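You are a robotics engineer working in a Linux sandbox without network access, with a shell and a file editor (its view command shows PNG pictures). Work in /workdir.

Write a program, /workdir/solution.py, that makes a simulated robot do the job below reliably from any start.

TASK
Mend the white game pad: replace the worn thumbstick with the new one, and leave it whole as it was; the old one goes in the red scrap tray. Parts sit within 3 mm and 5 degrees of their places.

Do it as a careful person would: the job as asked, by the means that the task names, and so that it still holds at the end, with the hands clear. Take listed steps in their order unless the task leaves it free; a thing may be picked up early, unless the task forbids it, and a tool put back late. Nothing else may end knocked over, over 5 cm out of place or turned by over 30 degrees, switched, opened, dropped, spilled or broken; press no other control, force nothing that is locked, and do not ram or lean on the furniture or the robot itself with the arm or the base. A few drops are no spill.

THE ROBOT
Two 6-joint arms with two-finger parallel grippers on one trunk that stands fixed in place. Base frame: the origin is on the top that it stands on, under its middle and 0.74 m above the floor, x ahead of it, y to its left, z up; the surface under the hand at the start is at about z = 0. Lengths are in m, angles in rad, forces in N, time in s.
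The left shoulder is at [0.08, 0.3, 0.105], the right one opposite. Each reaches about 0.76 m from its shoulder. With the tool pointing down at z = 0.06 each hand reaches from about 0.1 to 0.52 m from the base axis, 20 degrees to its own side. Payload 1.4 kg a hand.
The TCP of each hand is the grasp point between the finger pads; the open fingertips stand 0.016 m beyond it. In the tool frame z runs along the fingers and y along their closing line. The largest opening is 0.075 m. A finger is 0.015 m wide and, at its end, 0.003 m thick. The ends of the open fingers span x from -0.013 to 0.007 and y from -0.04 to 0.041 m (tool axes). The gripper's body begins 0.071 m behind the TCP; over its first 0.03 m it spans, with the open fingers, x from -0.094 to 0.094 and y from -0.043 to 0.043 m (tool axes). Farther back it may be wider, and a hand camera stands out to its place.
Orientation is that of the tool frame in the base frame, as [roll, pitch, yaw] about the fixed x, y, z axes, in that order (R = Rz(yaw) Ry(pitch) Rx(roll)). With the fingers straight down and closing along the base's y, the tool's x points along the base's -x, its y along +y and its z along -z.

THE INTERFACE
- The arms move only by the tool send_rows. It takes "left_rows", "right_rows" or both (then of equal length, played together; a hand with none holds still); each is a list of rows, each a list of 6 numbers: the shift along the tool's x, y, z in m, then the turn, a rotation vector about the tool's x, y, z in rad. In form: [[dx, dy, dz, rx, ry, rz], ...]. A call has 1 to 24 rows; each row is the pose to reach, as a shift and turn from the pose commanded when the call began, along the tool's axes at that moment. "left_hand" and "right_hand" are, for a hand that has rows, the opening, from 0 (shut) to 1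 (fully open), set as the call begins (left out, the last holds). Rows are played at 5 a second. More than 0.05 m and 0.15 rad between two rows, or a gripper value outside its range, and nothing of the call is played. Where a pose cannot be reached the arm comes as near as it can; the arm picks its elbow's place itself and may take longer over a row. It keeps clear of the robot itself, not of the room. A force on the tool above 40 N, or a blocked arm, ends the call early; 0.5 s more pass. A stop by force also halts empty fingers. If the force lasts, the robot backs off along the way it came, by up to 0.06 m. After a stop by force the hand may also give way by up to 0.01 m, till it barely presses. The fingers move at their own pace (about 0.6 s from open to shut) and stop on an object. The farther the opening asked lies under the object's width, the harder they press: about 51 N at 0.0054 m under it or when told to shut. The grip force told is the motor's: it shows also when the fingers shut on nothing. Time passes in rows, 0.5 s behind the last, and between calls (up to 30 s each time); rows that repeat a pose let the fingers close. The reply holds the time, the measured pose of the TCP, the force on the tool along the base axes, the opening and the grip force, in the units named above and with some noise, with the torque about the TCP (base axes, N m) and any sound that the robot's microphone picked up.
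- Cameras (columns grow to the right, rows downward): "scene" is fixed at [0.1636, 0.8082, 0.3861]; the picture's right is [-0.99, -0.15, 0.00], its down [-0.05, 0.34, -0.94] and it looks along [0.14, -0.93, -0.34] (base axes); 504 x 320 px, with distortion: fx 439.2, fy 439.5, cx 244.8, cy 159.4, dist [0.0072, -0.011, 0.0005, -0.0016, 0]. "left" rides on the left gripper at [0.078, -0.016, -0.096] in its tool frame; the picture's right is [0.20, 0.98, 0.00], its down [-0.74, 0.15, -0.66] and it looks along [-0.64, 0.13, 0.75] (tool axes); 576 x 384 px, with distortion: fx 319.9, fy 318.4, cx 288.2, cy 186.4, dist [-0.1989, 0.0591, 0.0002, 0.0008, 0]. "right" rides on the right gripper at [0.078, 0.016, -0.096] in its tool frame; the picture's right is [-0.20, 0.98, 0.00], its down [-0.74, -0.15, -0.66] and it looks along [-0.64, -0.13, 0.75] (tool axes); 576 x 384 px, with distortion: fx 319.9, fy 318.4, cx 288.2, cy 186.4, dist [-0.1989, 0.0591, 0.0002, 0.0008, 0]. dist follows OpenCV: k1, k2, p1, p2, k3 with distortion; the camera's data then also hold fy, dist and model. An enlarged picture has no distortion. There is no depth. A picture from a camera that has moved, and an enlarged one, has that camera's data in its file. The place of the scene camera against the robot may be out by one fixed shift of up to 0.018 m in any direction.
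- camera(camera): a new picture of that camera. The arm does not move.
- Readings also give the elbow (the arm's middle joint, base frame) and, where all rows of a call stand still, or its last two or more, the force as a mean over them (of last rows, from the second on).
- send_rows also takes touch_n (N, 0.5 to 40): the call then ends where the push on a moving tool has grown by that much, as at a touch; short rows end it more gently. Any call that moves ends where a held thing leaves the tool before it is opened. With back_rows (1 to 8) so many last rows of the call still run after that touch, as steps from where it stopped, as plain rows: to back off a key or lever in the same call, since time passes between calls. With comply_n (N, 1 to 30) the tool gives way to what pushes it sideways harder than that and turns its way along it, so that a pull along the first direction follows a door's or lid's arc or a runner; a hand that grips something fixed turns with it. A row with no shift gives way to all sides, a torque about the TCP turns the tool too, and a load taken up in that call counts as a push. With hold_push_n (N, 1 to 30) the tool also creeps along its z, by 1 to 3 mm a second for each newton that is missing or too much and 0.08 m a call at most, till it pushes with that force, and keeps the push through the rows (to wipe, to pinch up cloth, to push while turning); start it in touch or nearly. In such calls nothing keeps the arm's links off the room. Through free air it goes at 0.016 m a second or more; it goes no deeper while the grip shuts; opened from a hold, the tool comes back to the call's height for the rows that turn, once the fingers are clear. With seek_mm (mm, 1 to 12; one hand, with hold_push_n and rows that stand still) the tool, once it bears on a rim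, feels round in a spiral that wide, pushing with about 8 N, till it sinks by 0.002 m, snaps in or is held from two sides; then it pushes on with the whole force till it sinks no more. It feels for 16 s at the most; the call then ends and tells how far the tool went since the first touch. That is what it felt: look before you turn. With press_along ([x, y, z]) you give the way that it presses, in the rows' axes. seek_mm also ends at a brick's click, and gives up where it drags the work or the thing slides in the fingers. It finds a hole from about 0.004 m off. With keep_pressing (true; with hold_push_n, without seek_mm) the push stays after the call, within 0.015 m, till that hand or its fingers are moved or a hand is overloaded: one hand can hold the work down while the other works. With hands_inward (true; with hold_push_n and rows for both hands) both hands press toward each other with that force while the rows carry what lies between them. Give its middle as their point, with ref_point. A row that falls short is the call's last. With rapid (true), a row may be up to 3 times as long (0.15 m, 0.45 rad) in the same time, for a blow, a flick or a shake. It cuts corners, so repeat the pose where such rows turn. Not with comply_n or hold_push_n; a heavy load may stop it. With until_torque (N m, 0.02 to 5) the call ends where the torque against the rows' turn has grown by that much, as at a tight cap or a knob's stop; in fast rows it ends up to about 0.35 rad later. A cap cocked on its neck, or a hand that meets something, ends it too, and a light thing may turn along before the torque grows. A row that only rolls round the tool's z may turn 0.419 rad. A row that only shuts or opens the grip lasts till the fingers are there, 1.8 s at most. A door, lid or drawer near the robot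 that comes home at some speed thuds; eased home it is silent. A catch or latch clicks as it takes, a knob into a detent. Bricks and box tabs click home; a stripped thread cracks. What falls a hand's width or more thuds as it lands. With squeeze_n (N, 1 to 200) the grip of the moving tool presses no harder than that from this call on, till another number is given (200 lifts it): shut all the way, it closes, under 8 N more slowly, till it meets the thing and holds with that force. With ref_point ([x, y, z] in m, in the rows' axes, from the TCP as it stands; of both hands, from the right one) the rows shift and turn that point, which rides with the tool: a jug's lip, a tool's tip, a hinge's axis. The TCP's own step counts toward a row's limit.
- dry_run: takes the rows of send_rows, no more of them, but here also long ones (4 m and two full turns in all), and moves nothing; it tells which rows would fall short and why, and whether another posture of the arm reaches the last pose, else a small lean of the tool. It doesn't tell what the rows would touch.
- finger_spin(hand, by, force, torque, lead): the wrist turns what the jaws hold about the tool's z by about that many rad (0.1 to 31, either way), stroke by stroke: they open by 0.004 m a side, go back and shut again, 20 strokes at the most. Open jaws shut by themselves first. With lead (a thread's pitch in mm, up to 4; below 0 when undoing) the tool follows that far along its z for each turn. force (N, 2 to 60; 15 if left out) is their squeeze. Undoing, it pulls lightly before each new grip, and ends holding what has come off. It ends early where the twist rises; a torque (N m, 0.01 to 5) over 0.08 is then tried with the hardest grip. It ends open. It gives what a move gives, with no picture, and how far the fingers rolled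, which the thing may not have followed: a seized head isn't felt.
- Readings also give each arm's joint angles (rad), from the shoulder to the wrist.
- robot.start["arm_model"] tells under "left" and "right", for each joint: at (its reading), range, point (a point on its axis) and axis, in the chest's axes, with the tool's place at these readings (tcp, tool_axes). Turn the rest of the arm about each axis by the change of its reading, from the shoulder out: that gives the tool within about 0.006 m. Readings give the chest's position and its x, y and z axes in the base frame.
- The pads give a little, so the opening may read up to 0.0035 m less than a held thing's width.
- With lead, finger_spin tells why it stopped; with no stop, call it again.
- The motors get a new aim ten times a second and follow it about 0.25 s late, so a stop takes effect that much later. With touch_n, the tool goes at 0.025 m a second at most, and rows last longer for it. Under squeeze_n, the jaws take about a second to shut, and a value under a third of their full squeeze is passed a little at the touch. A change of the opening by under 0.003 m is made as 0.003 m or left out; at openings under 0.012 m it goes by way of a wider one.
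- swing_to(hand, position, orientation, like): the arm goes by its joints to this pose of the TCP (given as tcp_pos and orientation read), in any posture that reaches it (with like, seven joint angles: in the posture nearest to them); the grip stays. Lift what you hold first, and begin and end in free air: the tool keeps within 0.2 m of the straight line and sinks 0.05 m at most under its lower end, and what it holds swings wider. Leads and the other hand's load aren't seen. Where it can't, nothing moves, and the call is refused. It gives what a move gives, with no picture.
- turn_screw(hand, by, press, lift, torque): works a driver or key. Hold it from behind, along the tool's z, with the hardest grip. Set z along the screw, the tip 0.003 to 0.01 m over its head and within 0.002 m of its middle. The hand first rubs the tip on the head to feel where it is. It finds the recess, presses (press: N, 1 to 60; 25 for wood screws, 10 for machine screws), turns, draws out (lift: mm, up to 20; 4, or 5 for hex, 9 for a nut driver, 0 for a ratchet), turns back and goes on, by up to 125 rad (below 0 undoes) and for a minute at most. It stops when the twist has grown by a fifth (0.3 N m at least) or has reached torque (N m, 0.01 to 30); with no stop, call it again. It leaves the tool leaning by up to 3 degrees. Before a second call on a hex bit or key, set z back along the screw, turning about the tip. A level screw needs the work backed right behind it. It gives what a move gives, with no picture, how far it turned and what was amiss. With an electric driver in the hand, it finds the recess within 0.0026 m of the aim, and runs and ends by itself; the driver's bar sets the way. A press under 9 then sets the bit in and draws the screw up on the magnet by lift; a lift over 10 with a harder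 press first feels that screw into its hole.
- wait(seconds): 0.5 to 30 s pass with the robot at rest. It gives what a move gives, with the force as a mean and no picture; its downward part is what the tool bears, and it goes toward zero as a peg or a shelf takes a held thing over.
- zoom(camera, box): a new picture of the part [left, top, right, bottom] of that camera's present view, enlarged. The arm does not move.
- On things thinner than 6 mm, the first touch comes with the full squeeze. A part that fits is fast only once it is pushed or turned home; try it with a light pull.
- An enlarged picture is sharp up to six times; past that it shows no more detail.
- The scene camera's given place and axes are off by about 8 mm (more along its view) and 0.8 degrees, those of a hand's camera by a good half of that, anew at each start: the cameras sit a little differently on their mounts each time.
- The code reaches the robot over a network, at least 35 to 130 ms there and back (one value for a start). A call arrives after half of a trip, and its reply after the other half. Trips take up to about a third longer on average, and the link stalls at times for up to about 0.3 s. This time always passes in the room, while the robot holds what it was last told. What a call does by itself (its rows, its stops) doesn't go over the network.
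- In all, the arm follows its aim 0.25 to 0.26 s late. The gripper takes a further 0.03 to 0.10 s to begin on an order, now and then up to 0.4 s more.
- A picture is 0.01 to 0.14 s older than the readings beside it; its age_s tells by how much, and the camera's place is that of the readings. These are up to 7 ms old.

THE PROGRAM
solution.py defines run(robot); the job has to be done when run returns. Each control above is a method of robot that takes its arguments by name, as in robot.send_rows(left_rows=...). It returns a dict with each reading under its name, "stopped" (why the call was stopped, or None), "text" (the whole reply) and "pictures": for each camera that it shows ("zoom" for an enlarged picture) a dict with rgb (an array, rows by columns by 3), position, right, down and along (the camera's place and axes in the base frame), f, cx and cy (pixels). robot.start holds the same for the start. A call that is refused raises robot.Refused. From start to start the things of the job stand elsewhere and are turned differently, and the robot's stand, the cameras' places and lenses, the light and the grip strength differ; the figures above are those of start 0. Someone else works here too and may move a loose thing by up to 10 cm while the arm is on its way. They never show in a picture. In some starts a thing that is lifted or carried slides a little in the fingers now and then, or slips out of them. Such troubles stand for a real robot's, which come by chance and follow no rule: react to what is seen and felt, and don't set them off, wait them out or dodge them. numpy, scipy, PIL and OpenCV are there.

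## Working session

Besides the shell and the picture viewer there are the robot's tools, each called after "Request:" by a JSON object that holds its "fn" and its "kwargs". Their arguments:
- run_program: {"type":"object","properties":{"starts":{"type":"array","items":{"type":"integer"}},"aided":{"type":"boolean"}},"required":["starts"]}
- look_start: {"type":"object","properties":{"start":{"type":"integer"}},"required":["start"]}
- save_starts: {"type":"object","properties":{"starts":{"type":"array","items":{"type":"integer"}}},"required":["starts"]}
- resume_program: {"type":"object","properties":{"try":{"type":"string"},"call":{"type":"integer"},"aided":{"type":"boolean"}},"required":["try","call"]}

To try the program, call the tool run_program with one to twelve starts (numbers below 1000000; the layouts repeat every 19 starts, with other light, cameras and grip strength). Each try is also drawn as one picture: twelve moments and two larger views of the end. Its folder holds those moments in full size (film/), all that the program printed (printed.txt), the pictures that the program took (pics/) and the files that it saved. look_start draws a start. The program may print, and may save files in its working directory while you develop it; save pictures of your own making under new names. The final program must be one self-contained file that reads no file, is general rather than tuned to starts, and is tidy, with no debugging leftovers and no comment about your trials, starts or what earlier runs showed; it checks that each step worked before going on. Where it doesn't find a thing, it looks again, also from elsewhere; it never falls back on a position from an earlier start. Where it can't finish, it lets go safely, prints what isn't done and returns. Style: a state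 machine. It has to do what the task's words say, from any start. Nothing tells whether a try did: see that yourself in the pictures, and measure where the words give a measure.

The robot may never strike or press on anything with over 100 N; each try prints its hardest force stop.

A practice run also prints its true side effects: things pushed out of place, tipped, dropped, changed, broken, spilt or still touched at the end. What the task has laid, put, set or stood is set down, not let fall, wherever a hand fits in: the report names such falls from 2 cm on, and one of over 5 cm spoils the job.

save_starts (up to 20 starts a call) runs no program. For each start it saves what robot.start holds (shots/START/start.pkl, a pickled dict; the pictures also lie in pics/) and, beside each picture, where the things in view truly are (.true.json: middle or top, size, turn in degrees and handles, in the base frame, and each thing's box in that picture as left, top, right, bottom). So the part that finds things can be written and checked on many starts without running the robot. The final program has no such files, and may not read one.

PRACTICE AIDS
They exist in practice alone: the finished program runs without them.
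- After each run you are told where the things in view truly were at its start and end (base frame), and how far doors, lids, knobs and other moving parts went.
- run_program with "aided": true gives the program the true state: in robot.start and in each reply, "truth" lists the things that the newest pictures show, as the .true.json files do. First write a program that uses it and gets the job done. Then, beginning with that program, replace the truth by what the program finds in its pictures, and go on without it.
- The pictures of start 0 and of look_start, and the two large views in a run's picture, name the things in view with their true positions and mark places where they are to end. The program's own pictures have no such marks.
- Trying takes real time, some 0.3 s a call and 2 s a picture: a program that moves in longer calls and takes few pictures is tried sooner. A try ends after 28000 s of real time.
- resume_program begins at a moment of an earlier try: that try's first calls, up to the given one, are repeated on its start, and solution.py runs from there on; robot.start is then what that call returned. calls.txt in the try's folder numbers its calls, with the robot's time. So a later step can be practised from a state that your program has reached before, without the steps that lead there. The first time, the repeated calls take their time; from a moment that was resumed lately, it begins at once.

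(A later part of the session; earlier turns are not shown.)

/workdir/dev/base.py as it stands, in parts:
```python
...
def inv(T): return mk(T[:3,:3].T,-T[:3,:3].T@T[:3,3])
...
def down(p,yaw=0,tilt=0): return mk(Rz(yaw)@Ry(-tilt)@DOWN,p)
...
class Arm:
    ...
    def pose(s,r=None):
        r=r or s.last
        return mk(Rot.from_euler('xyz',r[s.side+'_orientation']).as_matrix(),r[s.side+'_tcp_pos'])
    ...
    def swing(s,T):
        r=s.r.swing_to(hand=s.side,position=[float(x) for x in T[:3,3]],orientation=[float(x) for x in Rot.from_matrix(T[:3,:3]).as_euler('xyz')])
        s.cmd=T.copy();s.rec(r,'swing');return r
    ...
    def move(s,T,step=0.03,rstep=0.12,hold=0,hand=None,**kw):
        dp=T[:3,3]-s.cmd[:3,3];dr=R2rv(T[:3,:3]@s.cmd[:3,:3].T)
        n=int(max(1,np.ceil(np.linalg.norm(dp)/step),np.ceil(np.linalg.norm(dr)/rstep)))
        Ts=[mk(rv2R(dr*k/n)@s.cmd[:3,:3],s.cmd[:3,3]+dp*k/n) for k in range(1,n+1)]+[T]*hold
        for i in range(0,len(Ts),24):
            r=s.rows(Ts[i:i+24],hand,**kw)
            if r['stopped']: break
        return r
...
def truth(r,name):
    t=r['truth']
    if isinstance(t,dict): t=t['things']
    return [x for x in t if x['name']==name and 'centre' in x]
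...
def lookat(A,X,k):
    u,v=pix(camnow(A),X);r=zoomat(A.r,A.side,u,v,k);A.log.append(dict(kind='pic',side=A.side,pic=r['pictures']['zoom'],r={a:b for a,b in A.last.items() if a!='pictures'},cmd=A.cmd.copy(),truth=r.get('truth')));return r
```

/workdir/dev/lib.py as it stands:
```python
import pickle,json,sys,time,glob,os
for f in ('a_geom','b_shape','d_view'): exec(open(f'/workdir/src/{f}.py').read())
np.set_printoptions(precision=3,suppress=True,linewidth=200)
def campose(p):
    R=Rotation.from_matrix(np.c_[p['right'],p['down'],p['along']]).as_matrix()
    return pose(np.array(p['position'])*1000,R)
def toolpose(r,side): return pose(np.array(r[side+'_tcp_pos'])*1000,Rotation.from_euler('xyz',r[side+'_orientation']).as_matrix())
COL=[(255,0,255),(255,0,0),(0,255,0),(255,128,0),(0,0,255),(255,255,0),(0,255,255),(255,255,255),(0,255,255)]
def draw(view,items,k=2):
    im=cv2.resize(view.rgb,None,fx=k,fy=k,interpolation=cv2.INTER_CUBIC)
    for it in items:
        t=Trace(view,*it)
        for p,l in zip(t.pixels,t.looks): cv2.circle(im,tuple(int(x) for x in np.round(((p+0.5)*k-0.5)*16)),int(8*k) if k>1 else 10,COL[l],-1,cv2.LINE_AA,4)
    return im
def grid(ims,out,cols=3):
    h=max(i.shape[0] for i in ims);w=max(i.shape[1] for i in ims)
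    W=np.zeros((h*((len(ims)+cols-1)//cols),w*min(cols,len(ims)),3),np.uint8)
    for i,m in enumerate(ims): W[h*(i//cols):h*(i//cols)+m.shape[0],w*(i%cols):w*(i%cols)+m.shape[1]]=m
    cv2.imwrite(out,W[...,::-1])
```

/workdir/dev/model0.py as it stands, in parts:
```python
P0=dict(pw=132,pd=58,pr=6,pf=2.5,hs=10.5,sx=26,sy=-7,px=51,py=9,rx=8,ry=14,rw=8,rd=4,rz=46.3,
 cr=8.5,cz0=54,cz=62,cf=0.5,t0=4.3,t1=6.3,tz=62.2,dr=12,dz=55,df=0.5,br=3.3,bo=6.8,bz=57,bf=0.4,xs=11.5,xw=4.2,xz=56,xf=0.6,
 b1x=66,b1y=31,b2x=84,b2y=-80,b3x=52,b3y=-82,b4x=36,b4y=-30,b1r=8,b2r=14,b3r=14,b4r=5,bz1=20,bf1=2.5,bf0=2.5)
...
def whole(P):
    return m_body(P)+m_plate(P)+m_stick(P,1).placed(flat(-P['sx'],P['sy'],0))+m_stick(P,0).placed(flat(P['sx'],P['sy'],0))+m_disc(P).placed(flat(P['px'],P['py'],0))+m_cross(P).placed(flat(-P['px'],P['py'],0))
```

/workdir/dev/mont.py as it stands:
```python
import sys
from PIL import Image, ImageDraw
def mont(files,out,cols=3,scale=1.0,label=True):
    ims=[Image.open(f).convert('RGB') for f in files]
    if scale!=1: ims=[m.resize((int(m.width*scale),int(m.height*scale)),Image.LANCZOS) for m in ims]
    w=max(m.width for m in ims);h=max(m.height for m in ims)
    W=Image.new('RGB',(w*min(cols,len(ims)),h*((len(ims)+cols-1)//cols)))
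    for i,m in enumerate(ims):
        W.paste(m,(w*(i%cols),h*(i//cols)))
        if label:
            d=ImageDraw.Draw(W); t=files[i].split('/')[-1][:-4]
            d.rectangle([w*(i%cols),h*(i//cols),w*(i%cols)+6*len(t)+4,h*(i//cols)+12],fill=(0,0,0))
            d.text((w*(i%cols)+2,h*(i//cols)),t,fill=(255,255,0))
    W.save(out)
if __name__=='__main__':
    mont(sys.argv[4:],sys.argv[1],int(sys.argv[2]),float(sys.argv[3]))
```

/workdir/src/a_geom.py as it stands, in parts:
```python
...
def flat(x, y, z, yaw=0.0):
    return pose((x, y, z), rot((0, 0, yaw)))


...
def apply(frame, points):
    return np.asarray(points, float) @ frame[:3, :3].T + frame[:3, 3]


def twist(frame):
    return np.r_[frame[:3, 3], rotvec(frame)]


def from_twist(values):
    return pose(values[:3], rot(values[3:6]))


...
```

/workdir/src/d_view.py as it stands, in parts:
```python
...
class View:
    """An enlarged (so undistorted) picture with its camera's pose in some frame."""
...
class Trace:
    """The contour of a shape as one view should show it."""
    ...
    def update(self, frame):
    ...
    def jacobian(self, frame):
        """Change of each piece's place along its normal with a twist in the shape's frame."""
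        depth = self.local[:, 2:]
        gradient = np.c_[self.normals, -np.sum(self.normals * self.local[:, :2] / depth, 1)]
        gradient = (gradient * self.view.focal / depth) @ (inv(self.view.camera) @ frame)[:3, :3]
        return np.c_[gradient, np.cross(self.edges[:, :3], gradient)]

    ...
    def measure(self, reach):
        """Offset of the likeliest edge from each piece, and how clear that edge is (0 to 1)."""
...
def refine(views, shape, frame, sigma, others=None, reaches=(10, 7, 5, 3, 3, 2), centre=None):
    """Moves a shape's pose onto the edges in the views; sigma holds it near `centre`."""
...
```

View /workdir/dev/m.png

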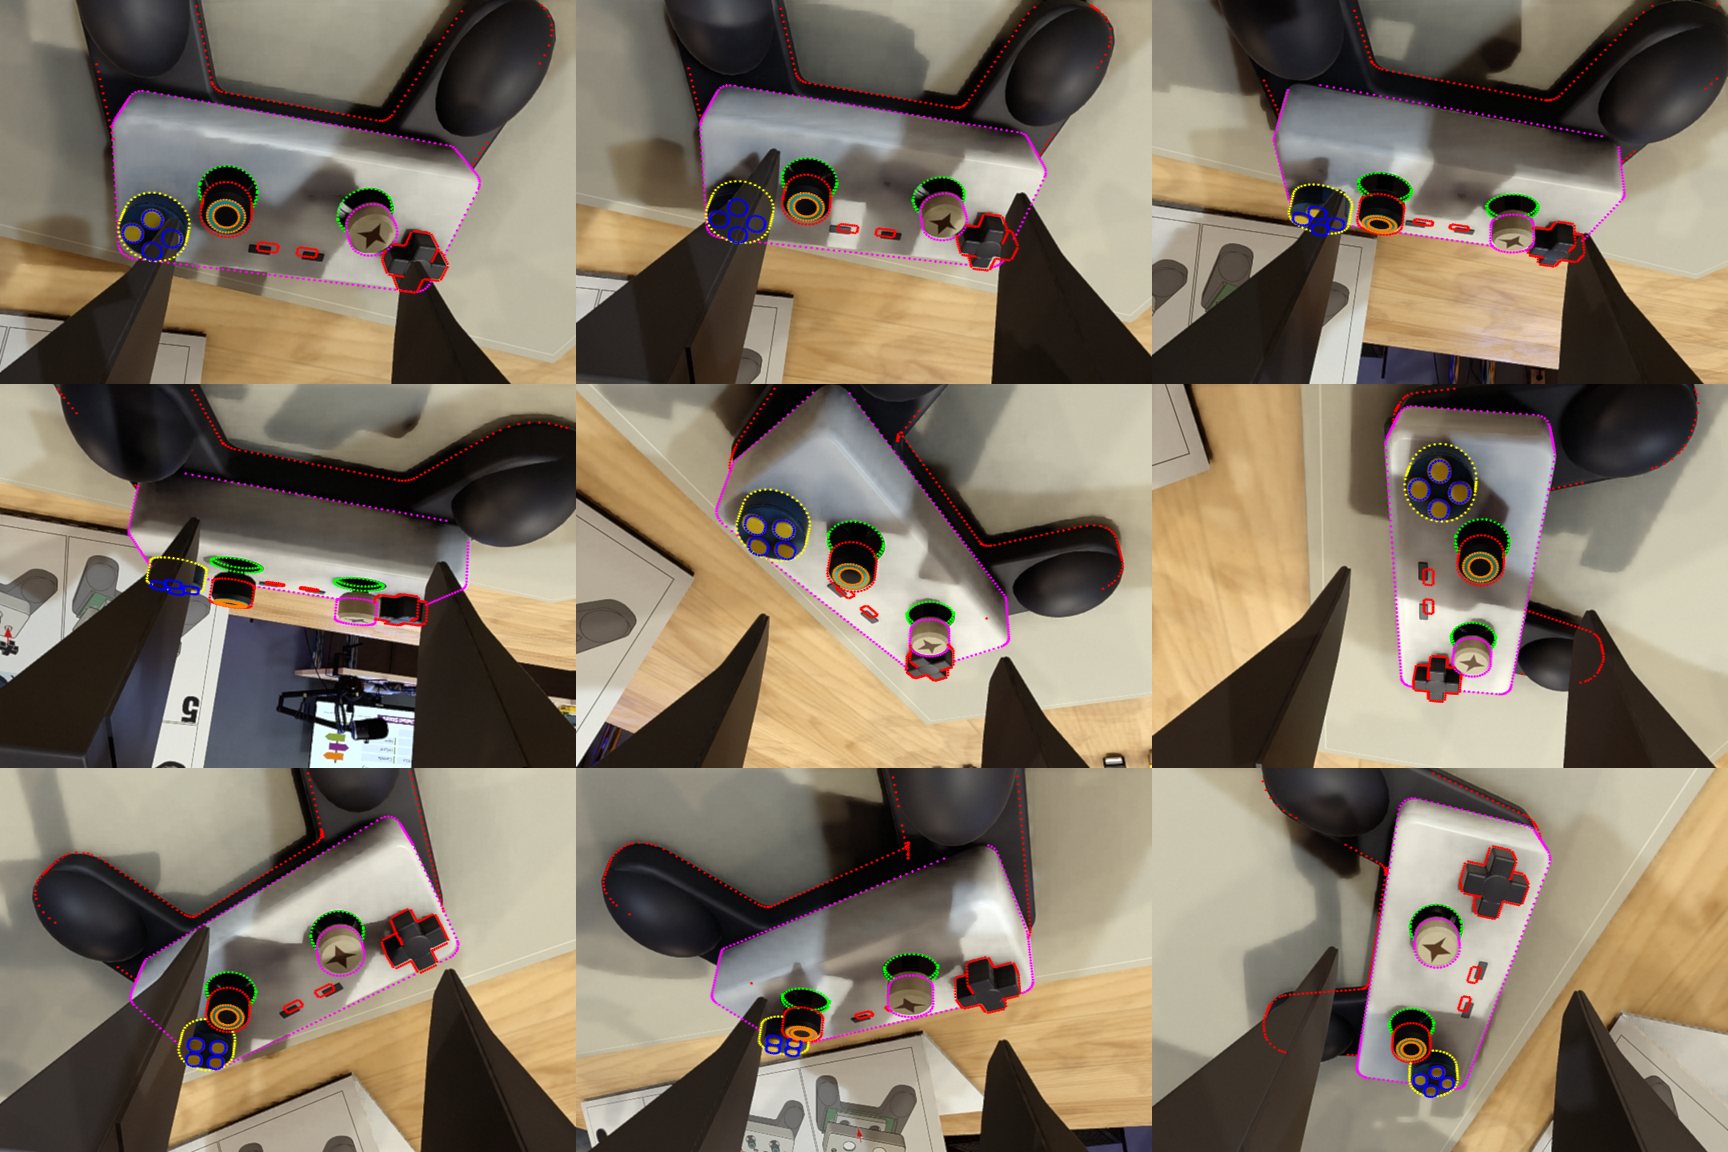

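```bash
cd /workdir; cat >> dev/lib.py <<'EOF'
def bundle(P,free,items,reaches=(8,8,5,5,3,3,2,2),psig=1.5,verbose=True):
    """items: list of dict(views, build(P)->Shape, frame, others)"""
    P=dict(P);P00=dict(P)
    for reach in reaches:
        cache={}
        def get(b):
            if b not in cache:
                S=b(P);D=[]
                for k in free:
                    for eps in (1e-3,-1e-3):
                        Q=dict(P);Q[k]+=eps;S2=b(Q)
                        if len(S2.edges)==len(S.edges): break
                    D.append((S2.edges[:,:3]-S.edges[:,:3])/eps if len(S2.edges)==len(S.edges) else 0*S.edges[:,:3])
                cache[b]=(S,np.array(D))
            return cache[b]
        n=len(free);N=n+6*len(items);blocks=[]
        for i,it in enumerate(items):
            S,D=get(it['build'])
            for v in it['views']:
                t=Trace(v,S,it['frame'],it.get('others'))
                if len(t.index)<3: continue
                o,c=t.measure(reach);J=t.jacobian(it['frame'])
                A=np.zeros((len(o),N));A[:,n+6*i:n+6*i+6]=J
                A[:,:n]=np.einsum('knc,nc->nk',D[:,t.index],J[:,:3])
                blocks.append((A,o,c*t.lengths/12))
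        A=np.vstack([b[0] for b in blocks]);o=np.hstack([b[1] for b in blocks]);c=np.hstack([b[2] for b in blocks])
        x=np.zeros(N);pr=np.r_[np.full(n,1/psig**2),np.hstack([1/np.array(it.get('sigma',[10,10,10,.1,.1,.1]))**2 for it in items])]
        for sc in (0.6,0.45,0.3,0.3):
            w=c/(1+((o-A@x)/(sc*reach))**2)**2/(0.3*reach)**2
            H=A.T@(A*w[:,None])+np.diag(pr);x=np.linalg.solve(H,A.T@(o*w))
        for j,k in enumerate(free): P[k]=max(P[k]+x[j],0.1) if k[-1] in 'f' else P[k]+x[j]
        for i,it in enumerate(items): it['frame']=it['frame']@from_twist(x[n+6*i:n+6*i+6])
    sd=np.sqrt(np.diag(np.linalg.inv(H)))
    if verbose: print(' '.join(f'{k}={P[k]:.2f}({sd[j]:.2f})' for j,k in enumerate(free)),'medres',np.median(np.abs(o-A@x)[c>0.1]))
    return P
FING=dict(tip=[(6,0,15.5),(-9,0,15.5),(6,3,15.5),(-9,3,15.5),(13,0,-12),(-24,0,-12),(13,8,-12),(-24,8,-12)],
 base=[(11,0,-5),(-20,0,-5),(11,6,-5),(-20,6,-5),(24,0,-60),(-70,0,-60),(24,25,-60),(-70,25,-60)])
def cover(width,cam_in_tool,grow=2.0):
    out=[]
    for k in(-1,1):
        for pts in FING.values():
            p=(np.array(pts,float)+(0,width/2,0))*(1,k,1)
            pl=ConvexHull(apply(inv(cam_in_tool),p)).equations.copy();pl[:,3]-=grow;out.append(pl)
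    return out
EOF
cat > dev/t3.py <<'EOF'
exec(open('dev/lib.py').read());exec(open('dev/model0.py').read())
log=[e for e in pickle.load(open('runs/008_start2/log.pkl','rb')) if e['kind']=='pic']
V=pickle.load(open('dev/views8.pkl','rb'))
items=[dict(views=[View(p,campose(p),cover(75,inv(toolpose(e['r'],'left'))@campose(p),5))],build=whole,frame=f) for (p,f),e in zip(V,log)]
P0.update(rx=10,ry=15.5,b4y=-33,b4x=37)
free=[k for k in P0 if k not in('sx','px','bz1')]
P=bundle(P0,free,items,reaches=(12,12,8,8,8,5,5,5,3,3,3,2,2,2))
pickle.dump(P,open('dev/P1.pkl','wb'))
S=whole(P);F=flat(376,172,0,-81*DEG)
for it in items:
    f=refine(it['views'],S,it['frame'],[10,10,10,.1,.1,.1],reaches=(3,2,2));print(round(f.score,2),twist(inv(F)@f.frame)*[1,1,1,57.3,57.3,57.3])
grid([draw(items[i]['views'][0],[(S,items[i]['frame'])],1.5) for i in (0,4,8,10)],'dev/m.png',2)
EOF
python3 dev/t3.py
```

```text
pw=131.10(0.13) pd=57.12(0.10) pr=4.80(0.19) pf=2.46(0.19) hs=10.66(0.03) sy=-7.46(0.06) py=8.60(0.06) rx=11.03(0.08) ry=15.68(0.08) rw=9.16(0.16) rd=4.26(0.10) rz=46.36(0.10) cr=8.42(0.03) cz0=51.74(0.09) cz=61.03(0.19) cf=1.75(0.33) t0=4.43(0.04) t1=6.46(0.04) tz=61.35(0.07) dr=11.72(0.05) dz=55.28(0.14) df=1.67(0.31) br=3.78(0.06) bo=6.92(0.05) bz=56.34(0.32) bf=0.15(0.57) xs=11.28(0.07) xw=3.74(0.06) xz=55.64(0.13) xf=0.39(0.29) b1x=67.91(0.11) b1y=28.90(0.14) b2x=86.15(0.18) b2y=-79.28(0.73) b3x=50.16(0.21) b3y=-81.35(0.56) b4x=35.78(0.09) b4y=-34.18(0.10) b1r=12.24(0.44) b2r=16.65(0.33) b3r=16.05(0.48) b4r=0.67(1.12) bf1=3.88(0.22) bf0=1.55(0.19) medres 0.21965962331062805
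0.82 [-1.416  1.671 -4.789 -2.619 -2.687 -0.37 ]
0.78 [ 0.729  0.043 -5.778 -2.804 -2.638 -0.632]
0.7 [-0.529  1.066 -7.054 -3.178 -1.609 -1.622]
0.57 [-1.768  3.652 -9.447 -2.978 -0.932 -1.848]
0.79 [-6.391 -6.077 -8.09  -3.919 -1.804 -0.351]
0.7 [ -1.141 -10.674  -6.506  -3.851  -2.898  -0.384]
0.77 [ 6.315  1.326 -6.412 -2.661 -2.985 -0.824]
0.72 [ 7.57   5.475 -3.202 -1.553 -2.354 -2.096]
0.76 [11.666 -2.004 -7.453 -3.475 -3.01  -1.076]
0.68 [17.745  4.786  2.921 -0.535 -4.232 -0.811]
0.74 [19.787 -2.943 -1.74  -1.52  -4.184 -0.539]
```

View /workdir/dev/m.png

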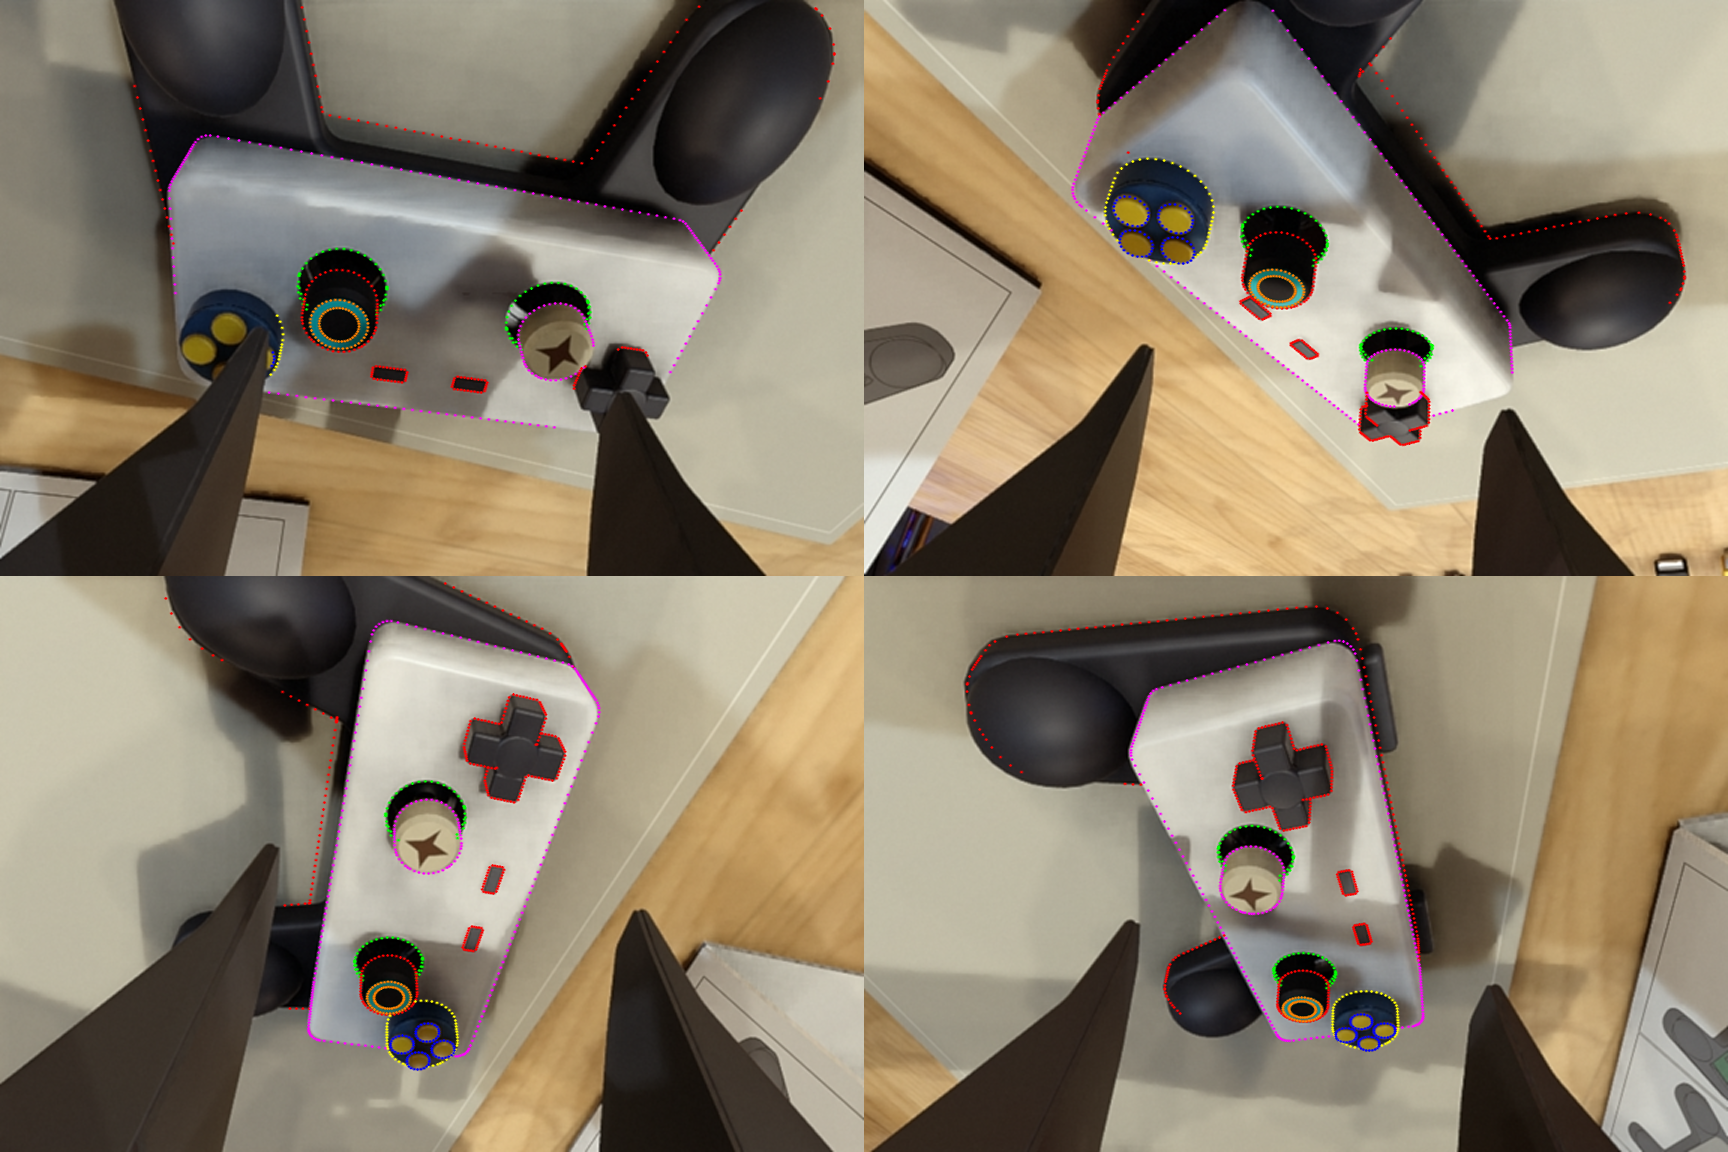

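```bash
cd /workdir; cat > dev/e4.py <<'EOF'
def run(robot):
    log=[];L=Arm(robot,'left',log);R=Arm(robot,'right',log)
    st=[x for x in truth(robot.start,'thumbstick') if x['centre'][2]<0.03][0];c=np.array(st['centre'])
    for A,T in((L,down([0.3,0.36,0.08],0)),(R,down([0.25,-0.2,0.08],0.9))):
        A.swing(T)
        for w in (1,0.5,0):
            A.move(A.cmd,hand=w,hold=5)
            lookat(A,A.pose()[:3,3]-[0,0,0.005],2.2 if w==1 else 3.5)
    R.move(R.cmd,hand=1)
    for y in (-0.6,0.4,1.3,2.2):
        R.move(down(c+[0.0,0,0.05],y),hold=2)
        lookat(R,c,3.5)
    pickle.dump(log,open('log.pkl','wb'))
EOF
cat dev/base.py dev/e4.py > solution.py
```

```text
(no output)
```

Request:
{"fn": "run_program", "kwargs": {"starts": [0,1,7,9,14,16], "aided": true}}

```text
start 0: the program ran to its end; ended at 27 s after 23 calls; force stops 0; side effects: none; picture: runs/009_start0/film.png
truly, at the start (base frame, m): game pad body middle [0.262, 0.23, 0.029], turned -82.0 degrees; thumbstick middle [0.225, -0.045, 0.027], turned -90.0 degrees; thumbstick middle [0.281, 0.206, 0.041], turned -82.0 degrees; stick bracket middle [0.282, 0.233, 0.029], turned -82.0 degrees; face plate middle [0.285, 0.233, 0.033], turned -82.0 degrees; direction cross middle [0.287, 0.285, 0.051], turned -82.0 degrees; button disc middle [0.301, 0.184, 0.052], turned -82.0 degrees; worn thumbstick middle [0.274, 0.258, 0.041], turned -82.0 degrees; red scrap tray middle [0.305, -0.14, 0.019], turned -90.0 degrees; beige work mat middle [0.305, 0.115, 0.003], turned -90.0 degrees; game pad leaflet middle [0.589, 0.149, 0.133], turned -93.0 degrees; white usb plug middle [0.424, 0.6, 0.006], turned 180.0 degrees; blue usb plug middle [0.461, 0.6, 0.006], turned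 -180.0 degrees; blue usb plug middle [0.499, 0.6, 0.006], turned 180.0 degrees
truly, at the end (base frame, m): game pad body middle [0.262, 0.23, 0.029], turned -82.0 degrees; thumbstick middle [0.225, -0.045, 0.027], turned -90.0 degrees; thumbstick middle [0.281, 0.206, 0.041], turned -82.0 degrees; stick bracket middle [0.282, 0.233, 0.029], turned -82.0 degrees; face plate middle [0.285, 0.233, 0.033], turned -82.0 degrees; direction cross middle [0.287, 0.285, 0.051], turned -82.0 degrees; button disc middle [0.301, 0.184, 0.052], turned -82.0 degrees; worn thumbstick middle [0.274, 0.258, 0.041], turned -82.0 degrees; red scrap tray middle [0.305, -0.14, 0.019], turned -90.0 degrees; beige work mat middle [0.305, 0.115, 0.003], turned -90.0 degrees; white usb plug middle [0.424, 0.6, 0.006], turned 180.0 degrees; blue usb plug middle [0.461, 0.6, 0.006], turned -180.0 degrees; blue usb plug middle [0.499, 0.6, 0.006], turned 180.0 degrees; game pad leaflet middle [0.589, 0.149, 0.133], turned -93.0 degrees; blue usb lead middle [0.48, 0.722, 0.003]

start 1: the program ran to its end; ended at 28 s after 23 calls; force stops 0; side effects: none; picture: runs/009_start1/film.png
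truly, at the start (base frame, m): game pad body middle [0.312, 0.154, 0.029], turned -68.0 degrees; thumbstick middle [0.275, -0.145, 0.027], turned -90.0 degrees; thumbstick middle [0.336, 0.136, 0.041], turned -68.0 degrees; face plate middle [0.333, 0.162, 0.033], turned -68.0 degrees; direction cross middle [0.322, 0.213, 0.051], turned -68.0 degrees; button disc middle [0.36, 0.119, 0.052], turned -68.0 degrees; worn thumbstick middle [0.317, 0.184, 0.041], turned -68.0 degrees; red scrap tray top [0.355, -0.24, 0.01], turned -90.0 degrees; red scrap tray middle [0.355, -0.24, 0.019], turned -90.0 degrees; black video plug middle [0.399, 0.5, 0.006], turned 180.0 degrees; black video plug middle [0.361, 0.5, 0.006], turned -180.0 degrees; white usb plug middle [0.436, 0.5, 0.006], turned -180.0 degrees; yellow network plug middle [0.324, 0.498, 0.007], turned 180.0 degrees; white usb plug middle [0.474, 0.5, 0.006], turned 180.0 degrees; yellow network plug middle [0.286, 0.498, 0.007], turned -180.0 degrees; blue usb plug middle [0.511, 0.5, 0.006], turned -180.0 degrees
truly, at the end (base frame, m): game pad body middle [0.312, 0.154, 0.029], turned -68.0 degrees; thumbstick middle [0.275, -0.145, 0.027], turned -90.0 degrees; face plate middle [0.333, 0.162, 0.033], turned -68.0 degrees; direction cross middle [0.322, 0.213, 0.051], turned -68.0 degrees; worn thumbstick middle [0.317, 0.184, 0.041], turned -68.0 degrees; red scrap tray top [0.355, -0.24, 0.01], turned -90.0 degrees; red scrap tray middle [0.355, -0.24, 0.019], turned -90.0 degrees; yellow network plug middle [0.286, 0.498, 0.007], turned -180.0 degrees; yellow network plug middle [0.324, 0.498, 0.007], turned 180.0 degrees; green audio plug middle [0.249, 0.498, 0.006], turned 180.0 degrees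; black video plug middle [0.361, 0.5, 0.006], turned -180.0 degrees; green audio plug middle [0.211, 0.498, 0.006], turned -180.0 degrees; black video plug middle [0.399, 0.5, 0.006], turned 180.0 degrees; beige work mat middle [0.355, 0.015, 0.003], turned -90.0 degrees; white usb plug middle [0.436, 0.5, 0.006], turned -180.0 degrees; white usb plug middle [0.474, 0.5, 0.006], turned 180.0 degrees

start 7: the program ran to its end; ended at 29 s after 23 calls; force stops 0; side effects: none; picture: runs/009_start7/film.png
truly, at the start (base frame, m): game pad body middle [0.312, 0.186, 0.029], turned -42.0 degrees; thumbstick middle [0.225, -0.095, 0.027], turned -90.0 degrees; thumbstick middle [0.342, 0.18, 0.041], turned -42.0 degrees; stick bracket middle [0.326, 0.201, 0.029], turned -42.0 degrees; face plate middle [0.327, 0.203, 0.033], turned -42.0 degrees; direction cross middle [0.295, 0.243, 0.051], turned -42.0 degrees; button disc middle [0.371, 0.175, 0.052], turned -42.0 degrees; worn thumbstick middle [0.303, 0.215, 0.041], turned -42.0 degrees; red scrap tray middle [0.305, -0.19, 0.019], turned -90.0 degrees; beige work mat middle [0.305, 0.065, 0.003], turned -90.0 degrees; white usb plug middle [0.386, 0.55, 0.006], turned -180.0 degrees; white usb plug middle [0.424, 0.55, 0.006], turned 180.0 degrees; blue usb plug middle [0.461, 0.55, 0.006], turned -180.0 degrees; blue usb plug middle [0.499, 0.55, 0.006], turned 180.0 degrees; game pad leaflet middle [0.606, 0.052, 0.133], turned -95.0 degrees; white usb lead middle [0.405, 0.671, 0.003]
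truly, at the end (base frame, m): game pad body middle [0.312, 0.186, 0.029], turned -42.0 degrees; thumbstick middle [0.225, -0.095, 0.027], turned -90.0 degrees; thumbstick middle [0.342, 0.18, 0.041], turned -42.0 degrees; face plate middle [0.327, 0.203, 0.033], turned -42.0 degrees; direction cross middle [0.295, 0.243, 0.051], turned -42.0 degrees; button disc middle [0.371, 0.175, 0.052], turned -42.0 degrees; worn thumbstick middle [0.303, 0.215, 0.041], turned -42.0 degrees; red scrap tray middle [0.305, -0.19, 0.019], turned -90.0 degrees; beige work mat middle [0.305, 0.065, 0.003], turned -90.0 degrees; black video plug middle [0.311, 0.55, 0.006], turned -180.0 degrees; yellow network plug middle [0.274, 0.548, 0.007], turned 180.0 degrees; black video plug middle [0.349, 0.55, 0.006], turned 180.0 degrees; white usb plug middle [0.386, 0.55, 0.006], turned -180.0 degrees; white usb plug middle [0.424, 0.55, 0.006], turned 180.0 degrees; blue usb plug middle [0.461, 0.55, 0.006], turned -180.0 degrees; blue usb plug middle [0.499, 0.55, 0.006], turned 180.0 degrees

start 9: the program ran to its end; ended at 30 s after 23 calls; force stops 0; side effects: none; picture: runs/009_start9/film.png
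truly, at the start (base frame, m): game pad body middle [0.405, 0.182, 0.029], turned -75.0 degrees; thumbstick middle [0.275, -0.045, 0.027], turned -90.0 degrees; thumbstick middle [0.427, 0.161, 0.041], turned -75.0 degrees; stick bracket middle [0.425, 0.187, 0.029], turned -75.0 degrees; face plate middle [0.427, 0.188, 0.033], turned -75.0 degrees; direction cross middle [0.423, 0.239, 0.051], turned -75.0 degrees; button disc middle [0.449, 0.141, 0.052], turned -75.0 degrees; worn thumbstick middle [0.414, 0.211, 0.041], turned -75.0 degrees; red scrap tray middle [0.355, -0.14, 0.019], turned -90.0 degrees; beige work mat middle [0.355, 0.115, 0.003], turned -90.0 degrees; black video plug middle [0.399, 0.6, 0.006], turned 180.0 degrees; black video plug middle [0.361, 0.6, 0.006], turned -180.0 degrees; white usb plug middle [0.436, 0.6, 0.006], turned -180.0 degrees; yellow network plug middle [0.324, 0.598, 0.007], turned 180.0 degrees; white usb plug middle [0.474, 0.6, 0.006], turned 180.0 degrees; game pad leaflet middle [0.668, 0.087, 0.133], turned -91.0 degrees
truly, at the end (base frame, m): game pad body middle [0.405, 0.182, 0.029], turned -75.0 degrees; thumbstick middle [0.275, -0.045, 0.027], turned -90.0 degrees; thumbstick middle [0.427, 0.161, 0.041], turned -75.0 degrees; stick bracket middle [0.425, 0.187, 0.029], turned -75.0 degrees; lock cap middle [0.435, 0.19, 0.038], turned -75.0 degrees; face plate middle [0.427, 0.188, 0.033], turned -75.0 degrees; direction cross middle [0.423, 0.239, 0.051], turned -75.0 degrees; button disc middle [0.449, 0.141, 0.052], turned -75.0 degrees; worn thumbstick middle [0.414, 0.211, 0.041], turned -75.0 degrees; red scrap tray middle [0.355, -0.14, 0.019], turned -90.0 degrees; beige work mat middle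 [0.355, 0.115, 0.003], turned -90.0 degrees; yellow network plug middle [0.286, 0.598, 0.007], turned -180.0 degrees; yellow network plug middle [0.324, 0.598, 0.007], turned 180.0 degrees; green audio plug middle [0.249, 0.598, 0.006], turned 180.0 degrees; black video plug middle [0.361, 0.6, 0.006], turned -180.0 degrees; green audio plug middle [0.211, 0.598, 0.006], turned -180.0 degrees

start 14: the program ran to its end; ended at 29 s after 23 calls; force stops 0; side effects: none; picture: runs/009_start14/film.png
truly, at the start (base frame, m): game pad body middle [0.341, 0.176, 0.029], turned -110.0 degrees; thumbstick middle [0.337, -0.082, 0.027], turned 136.0 degrees; stick bracket middle [0.359, 0.169, 0.029], turned -110.0 degrees; face plate middle [0.362, 0.168, 0.033], turned -110.0 degrees; direction cross middle [0.388, 0.213, 0.051], turned -110.0 degrees; button disc middle [0.353, 0.117, 0.052], turned -110.0 degrees; worn thumbstick middle [0.364, 0.195, 0.041], turned -110.0 degrees; red scrap tray top [0.355, -0.19, 0.01], turned -90.0 degrees; red scrap tray middle [0.355, -0.19, 0.019], turned -90.0 degrees; beige work mat middle [0.355, 0.065, 0.003], turned -90.0 degrees; black video plug middle [0.399, 0.55, 0.006], turned 180.0 degrees; black video plug middle [0.361, 0.55, 0.006], turned -180.0 degrees; white usb plug middle [0.436, 0.55, 0.006], turned -180.0 degrees; yellow network plug middle [0.324, 0.548, 0.007], turned 180.0 degrees; white usb plug middle [0.474, 0.55, 0.006], turned 180.0 degrees; yellow network plug middle [0.286, 0.548, 0.007], turned -180.0 degrees
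truly, at the end (base frame, m): game pad body middle [0.341, 0.176, 0.029], turned -110.0 degrees; thumbstick middle [0.337, -0.082, 0.027], turned 136.0 degrees; stick bracket middle [0.359, 0.169, 0.029], turned -110.0 degrees; face plate middle [0.362, 0.168, 0.033], turned -110.0 degrees; direction cross middle [0.388, 0.213, 0.051], turned -110.0 degrees; worn thumbstick middle [0.364, 0.195, 0.041], turned -110.0 degrees; red scrap tray top [0.355, -0.19, 0.01], turned -90.0 degrees; red scrap tray middle [0.355, -0.19, 0.019], turned -90.0 degrees; beige work mat middle [0.355, 0.065, 0.003], turned -90.0 degrees; yellow network plug middle [0.286, 0.548, 0.007], turned -180.0 degrees; yellow network plug middle [0.324, 0.548, 0.007], turned 180.0 degrees; black video plug middle [0.361, 0.55, 0.006], turned -180.0 degrees; black video plug middle [0.399, 0.55, 0.006], turned 180.0 degrees; white usb plug middle [0.436, 0.55, 0.006], turned -180.0 degrees; white usb plug middle [0.474, 0.55, 0.006], turned 180.0 degrees; blue usb plug middle [0.511, 0.55, 0.006], turned -180.0 degrees

start 16: the program ran to its end; ended at 28 s after 23 calls; force stops 0; side effects: none; picture: runs/009_start16/film.png
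truly, at the start (base frame, m): game pad body middle [0.296, 0.197, 0.029], turned -118.0 degrees; thumbstick middle [0.286, -0.074, 0.027], turned -169.0 degrees; thumbstick middle [0.298, 0.167, 0.041], turned -118.0 degrees; face plate middle [0.316, 0.187, 0.033], turned -118.0 degrees; direction cross middle [0.348, 0.228, 0.051], turned -118.0 degrees; button disc middle [0.3, 0.137, 0.052], turned -118.0 degrees; worn thumbstick middle [0.322, 0.213, 0.041], turned -118.0 degrees; red scrap tray middle [0.305, -0.19, 0.019], turned -90.0 degrees; beige work mat middle [0.305, 0.065, 0.003], turned -90.0 degrees; white usb plug middle [0.386, 0.55, 0.006], turned -180.0 degrees; white usb plug middle [0.424, 0.55, 0.006], turned 180.0 degrees; black video plug middle [0.349, 0.55, 0.006], turned 180.0 degrees; blue usb plug middle [0.461, 0.55, 0.006], turned -180.0 degrees; black video plug middle [0.311, 0.55, 0.006], turned -180.0 degrees; blue usb plug middle [0.499, 0.55, 0.006], turned 180.0 degrees; yellow network plug middle [0.274, 0.548, 0.007], turned 180.0 degrees
truly, at the end (base frame, m): game pad body middle [0.296, 0.197, 0.029], turned -118.0 degrees; thumbstick middle [0.286, -0.074, 0.027], turned -169.0 degrees; thumbstick middle [0.298, 0.167, 0.041], turned -118.0 degrees; face plate middle [0.316, 0.187, 0.033], turned -118.0 degrees; direction cross middle [0.348, 0.228, 0.051], turned -118.0 degrees; button disc middle [0.3, 0.137, 0.052], turned -118.0 degrees; worn thumbstick middle [0.322, 0.213, 0.041], turned -118.0 degrees; red scrap tray top [0.305, -0.19, 0.01], turned -90.0 degrees; beige work mat middle [0.305, 0.065, 0.003], turned -90.0 degrees; red scrap tray middle [0.305, -0.19, 0.019], turned -90.0 degrees; black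 video plug middle [0.311, 0.55, 0.006], turned -180.0 degrees; yellow network plug middle [0.274, 0.548, 0.007], turned 180.0 degrees; black video plug middle [0.349, 0.55, 0.006], turned 180.0 degrees; white usb plug middle [0.386, 0.55, 0.006], turned -180.0 degrees; white usb plug middle [0.424, 0.55, 0.006], turned 180.0 degrees; blue usb plug middle [0.461, 0.55, 0.006], turned -180.0 degrees
```

```bash
cd /workdir; ls runs; python3 dev/mont.py dev/m.png 5 0.65 $(ls runs/009*/pics/*.png runs/013*/pics/*.png | grep -v 000_)
```

```text
002_start1
003_start8
004_start8
005_start0
006_start6
007_start0
008_start2
009_start0
009_start1
009_start14
009_start16
009_start7
009_start9ls: cannot access 'runs/013*/pics/*.png': No such file or directory
```

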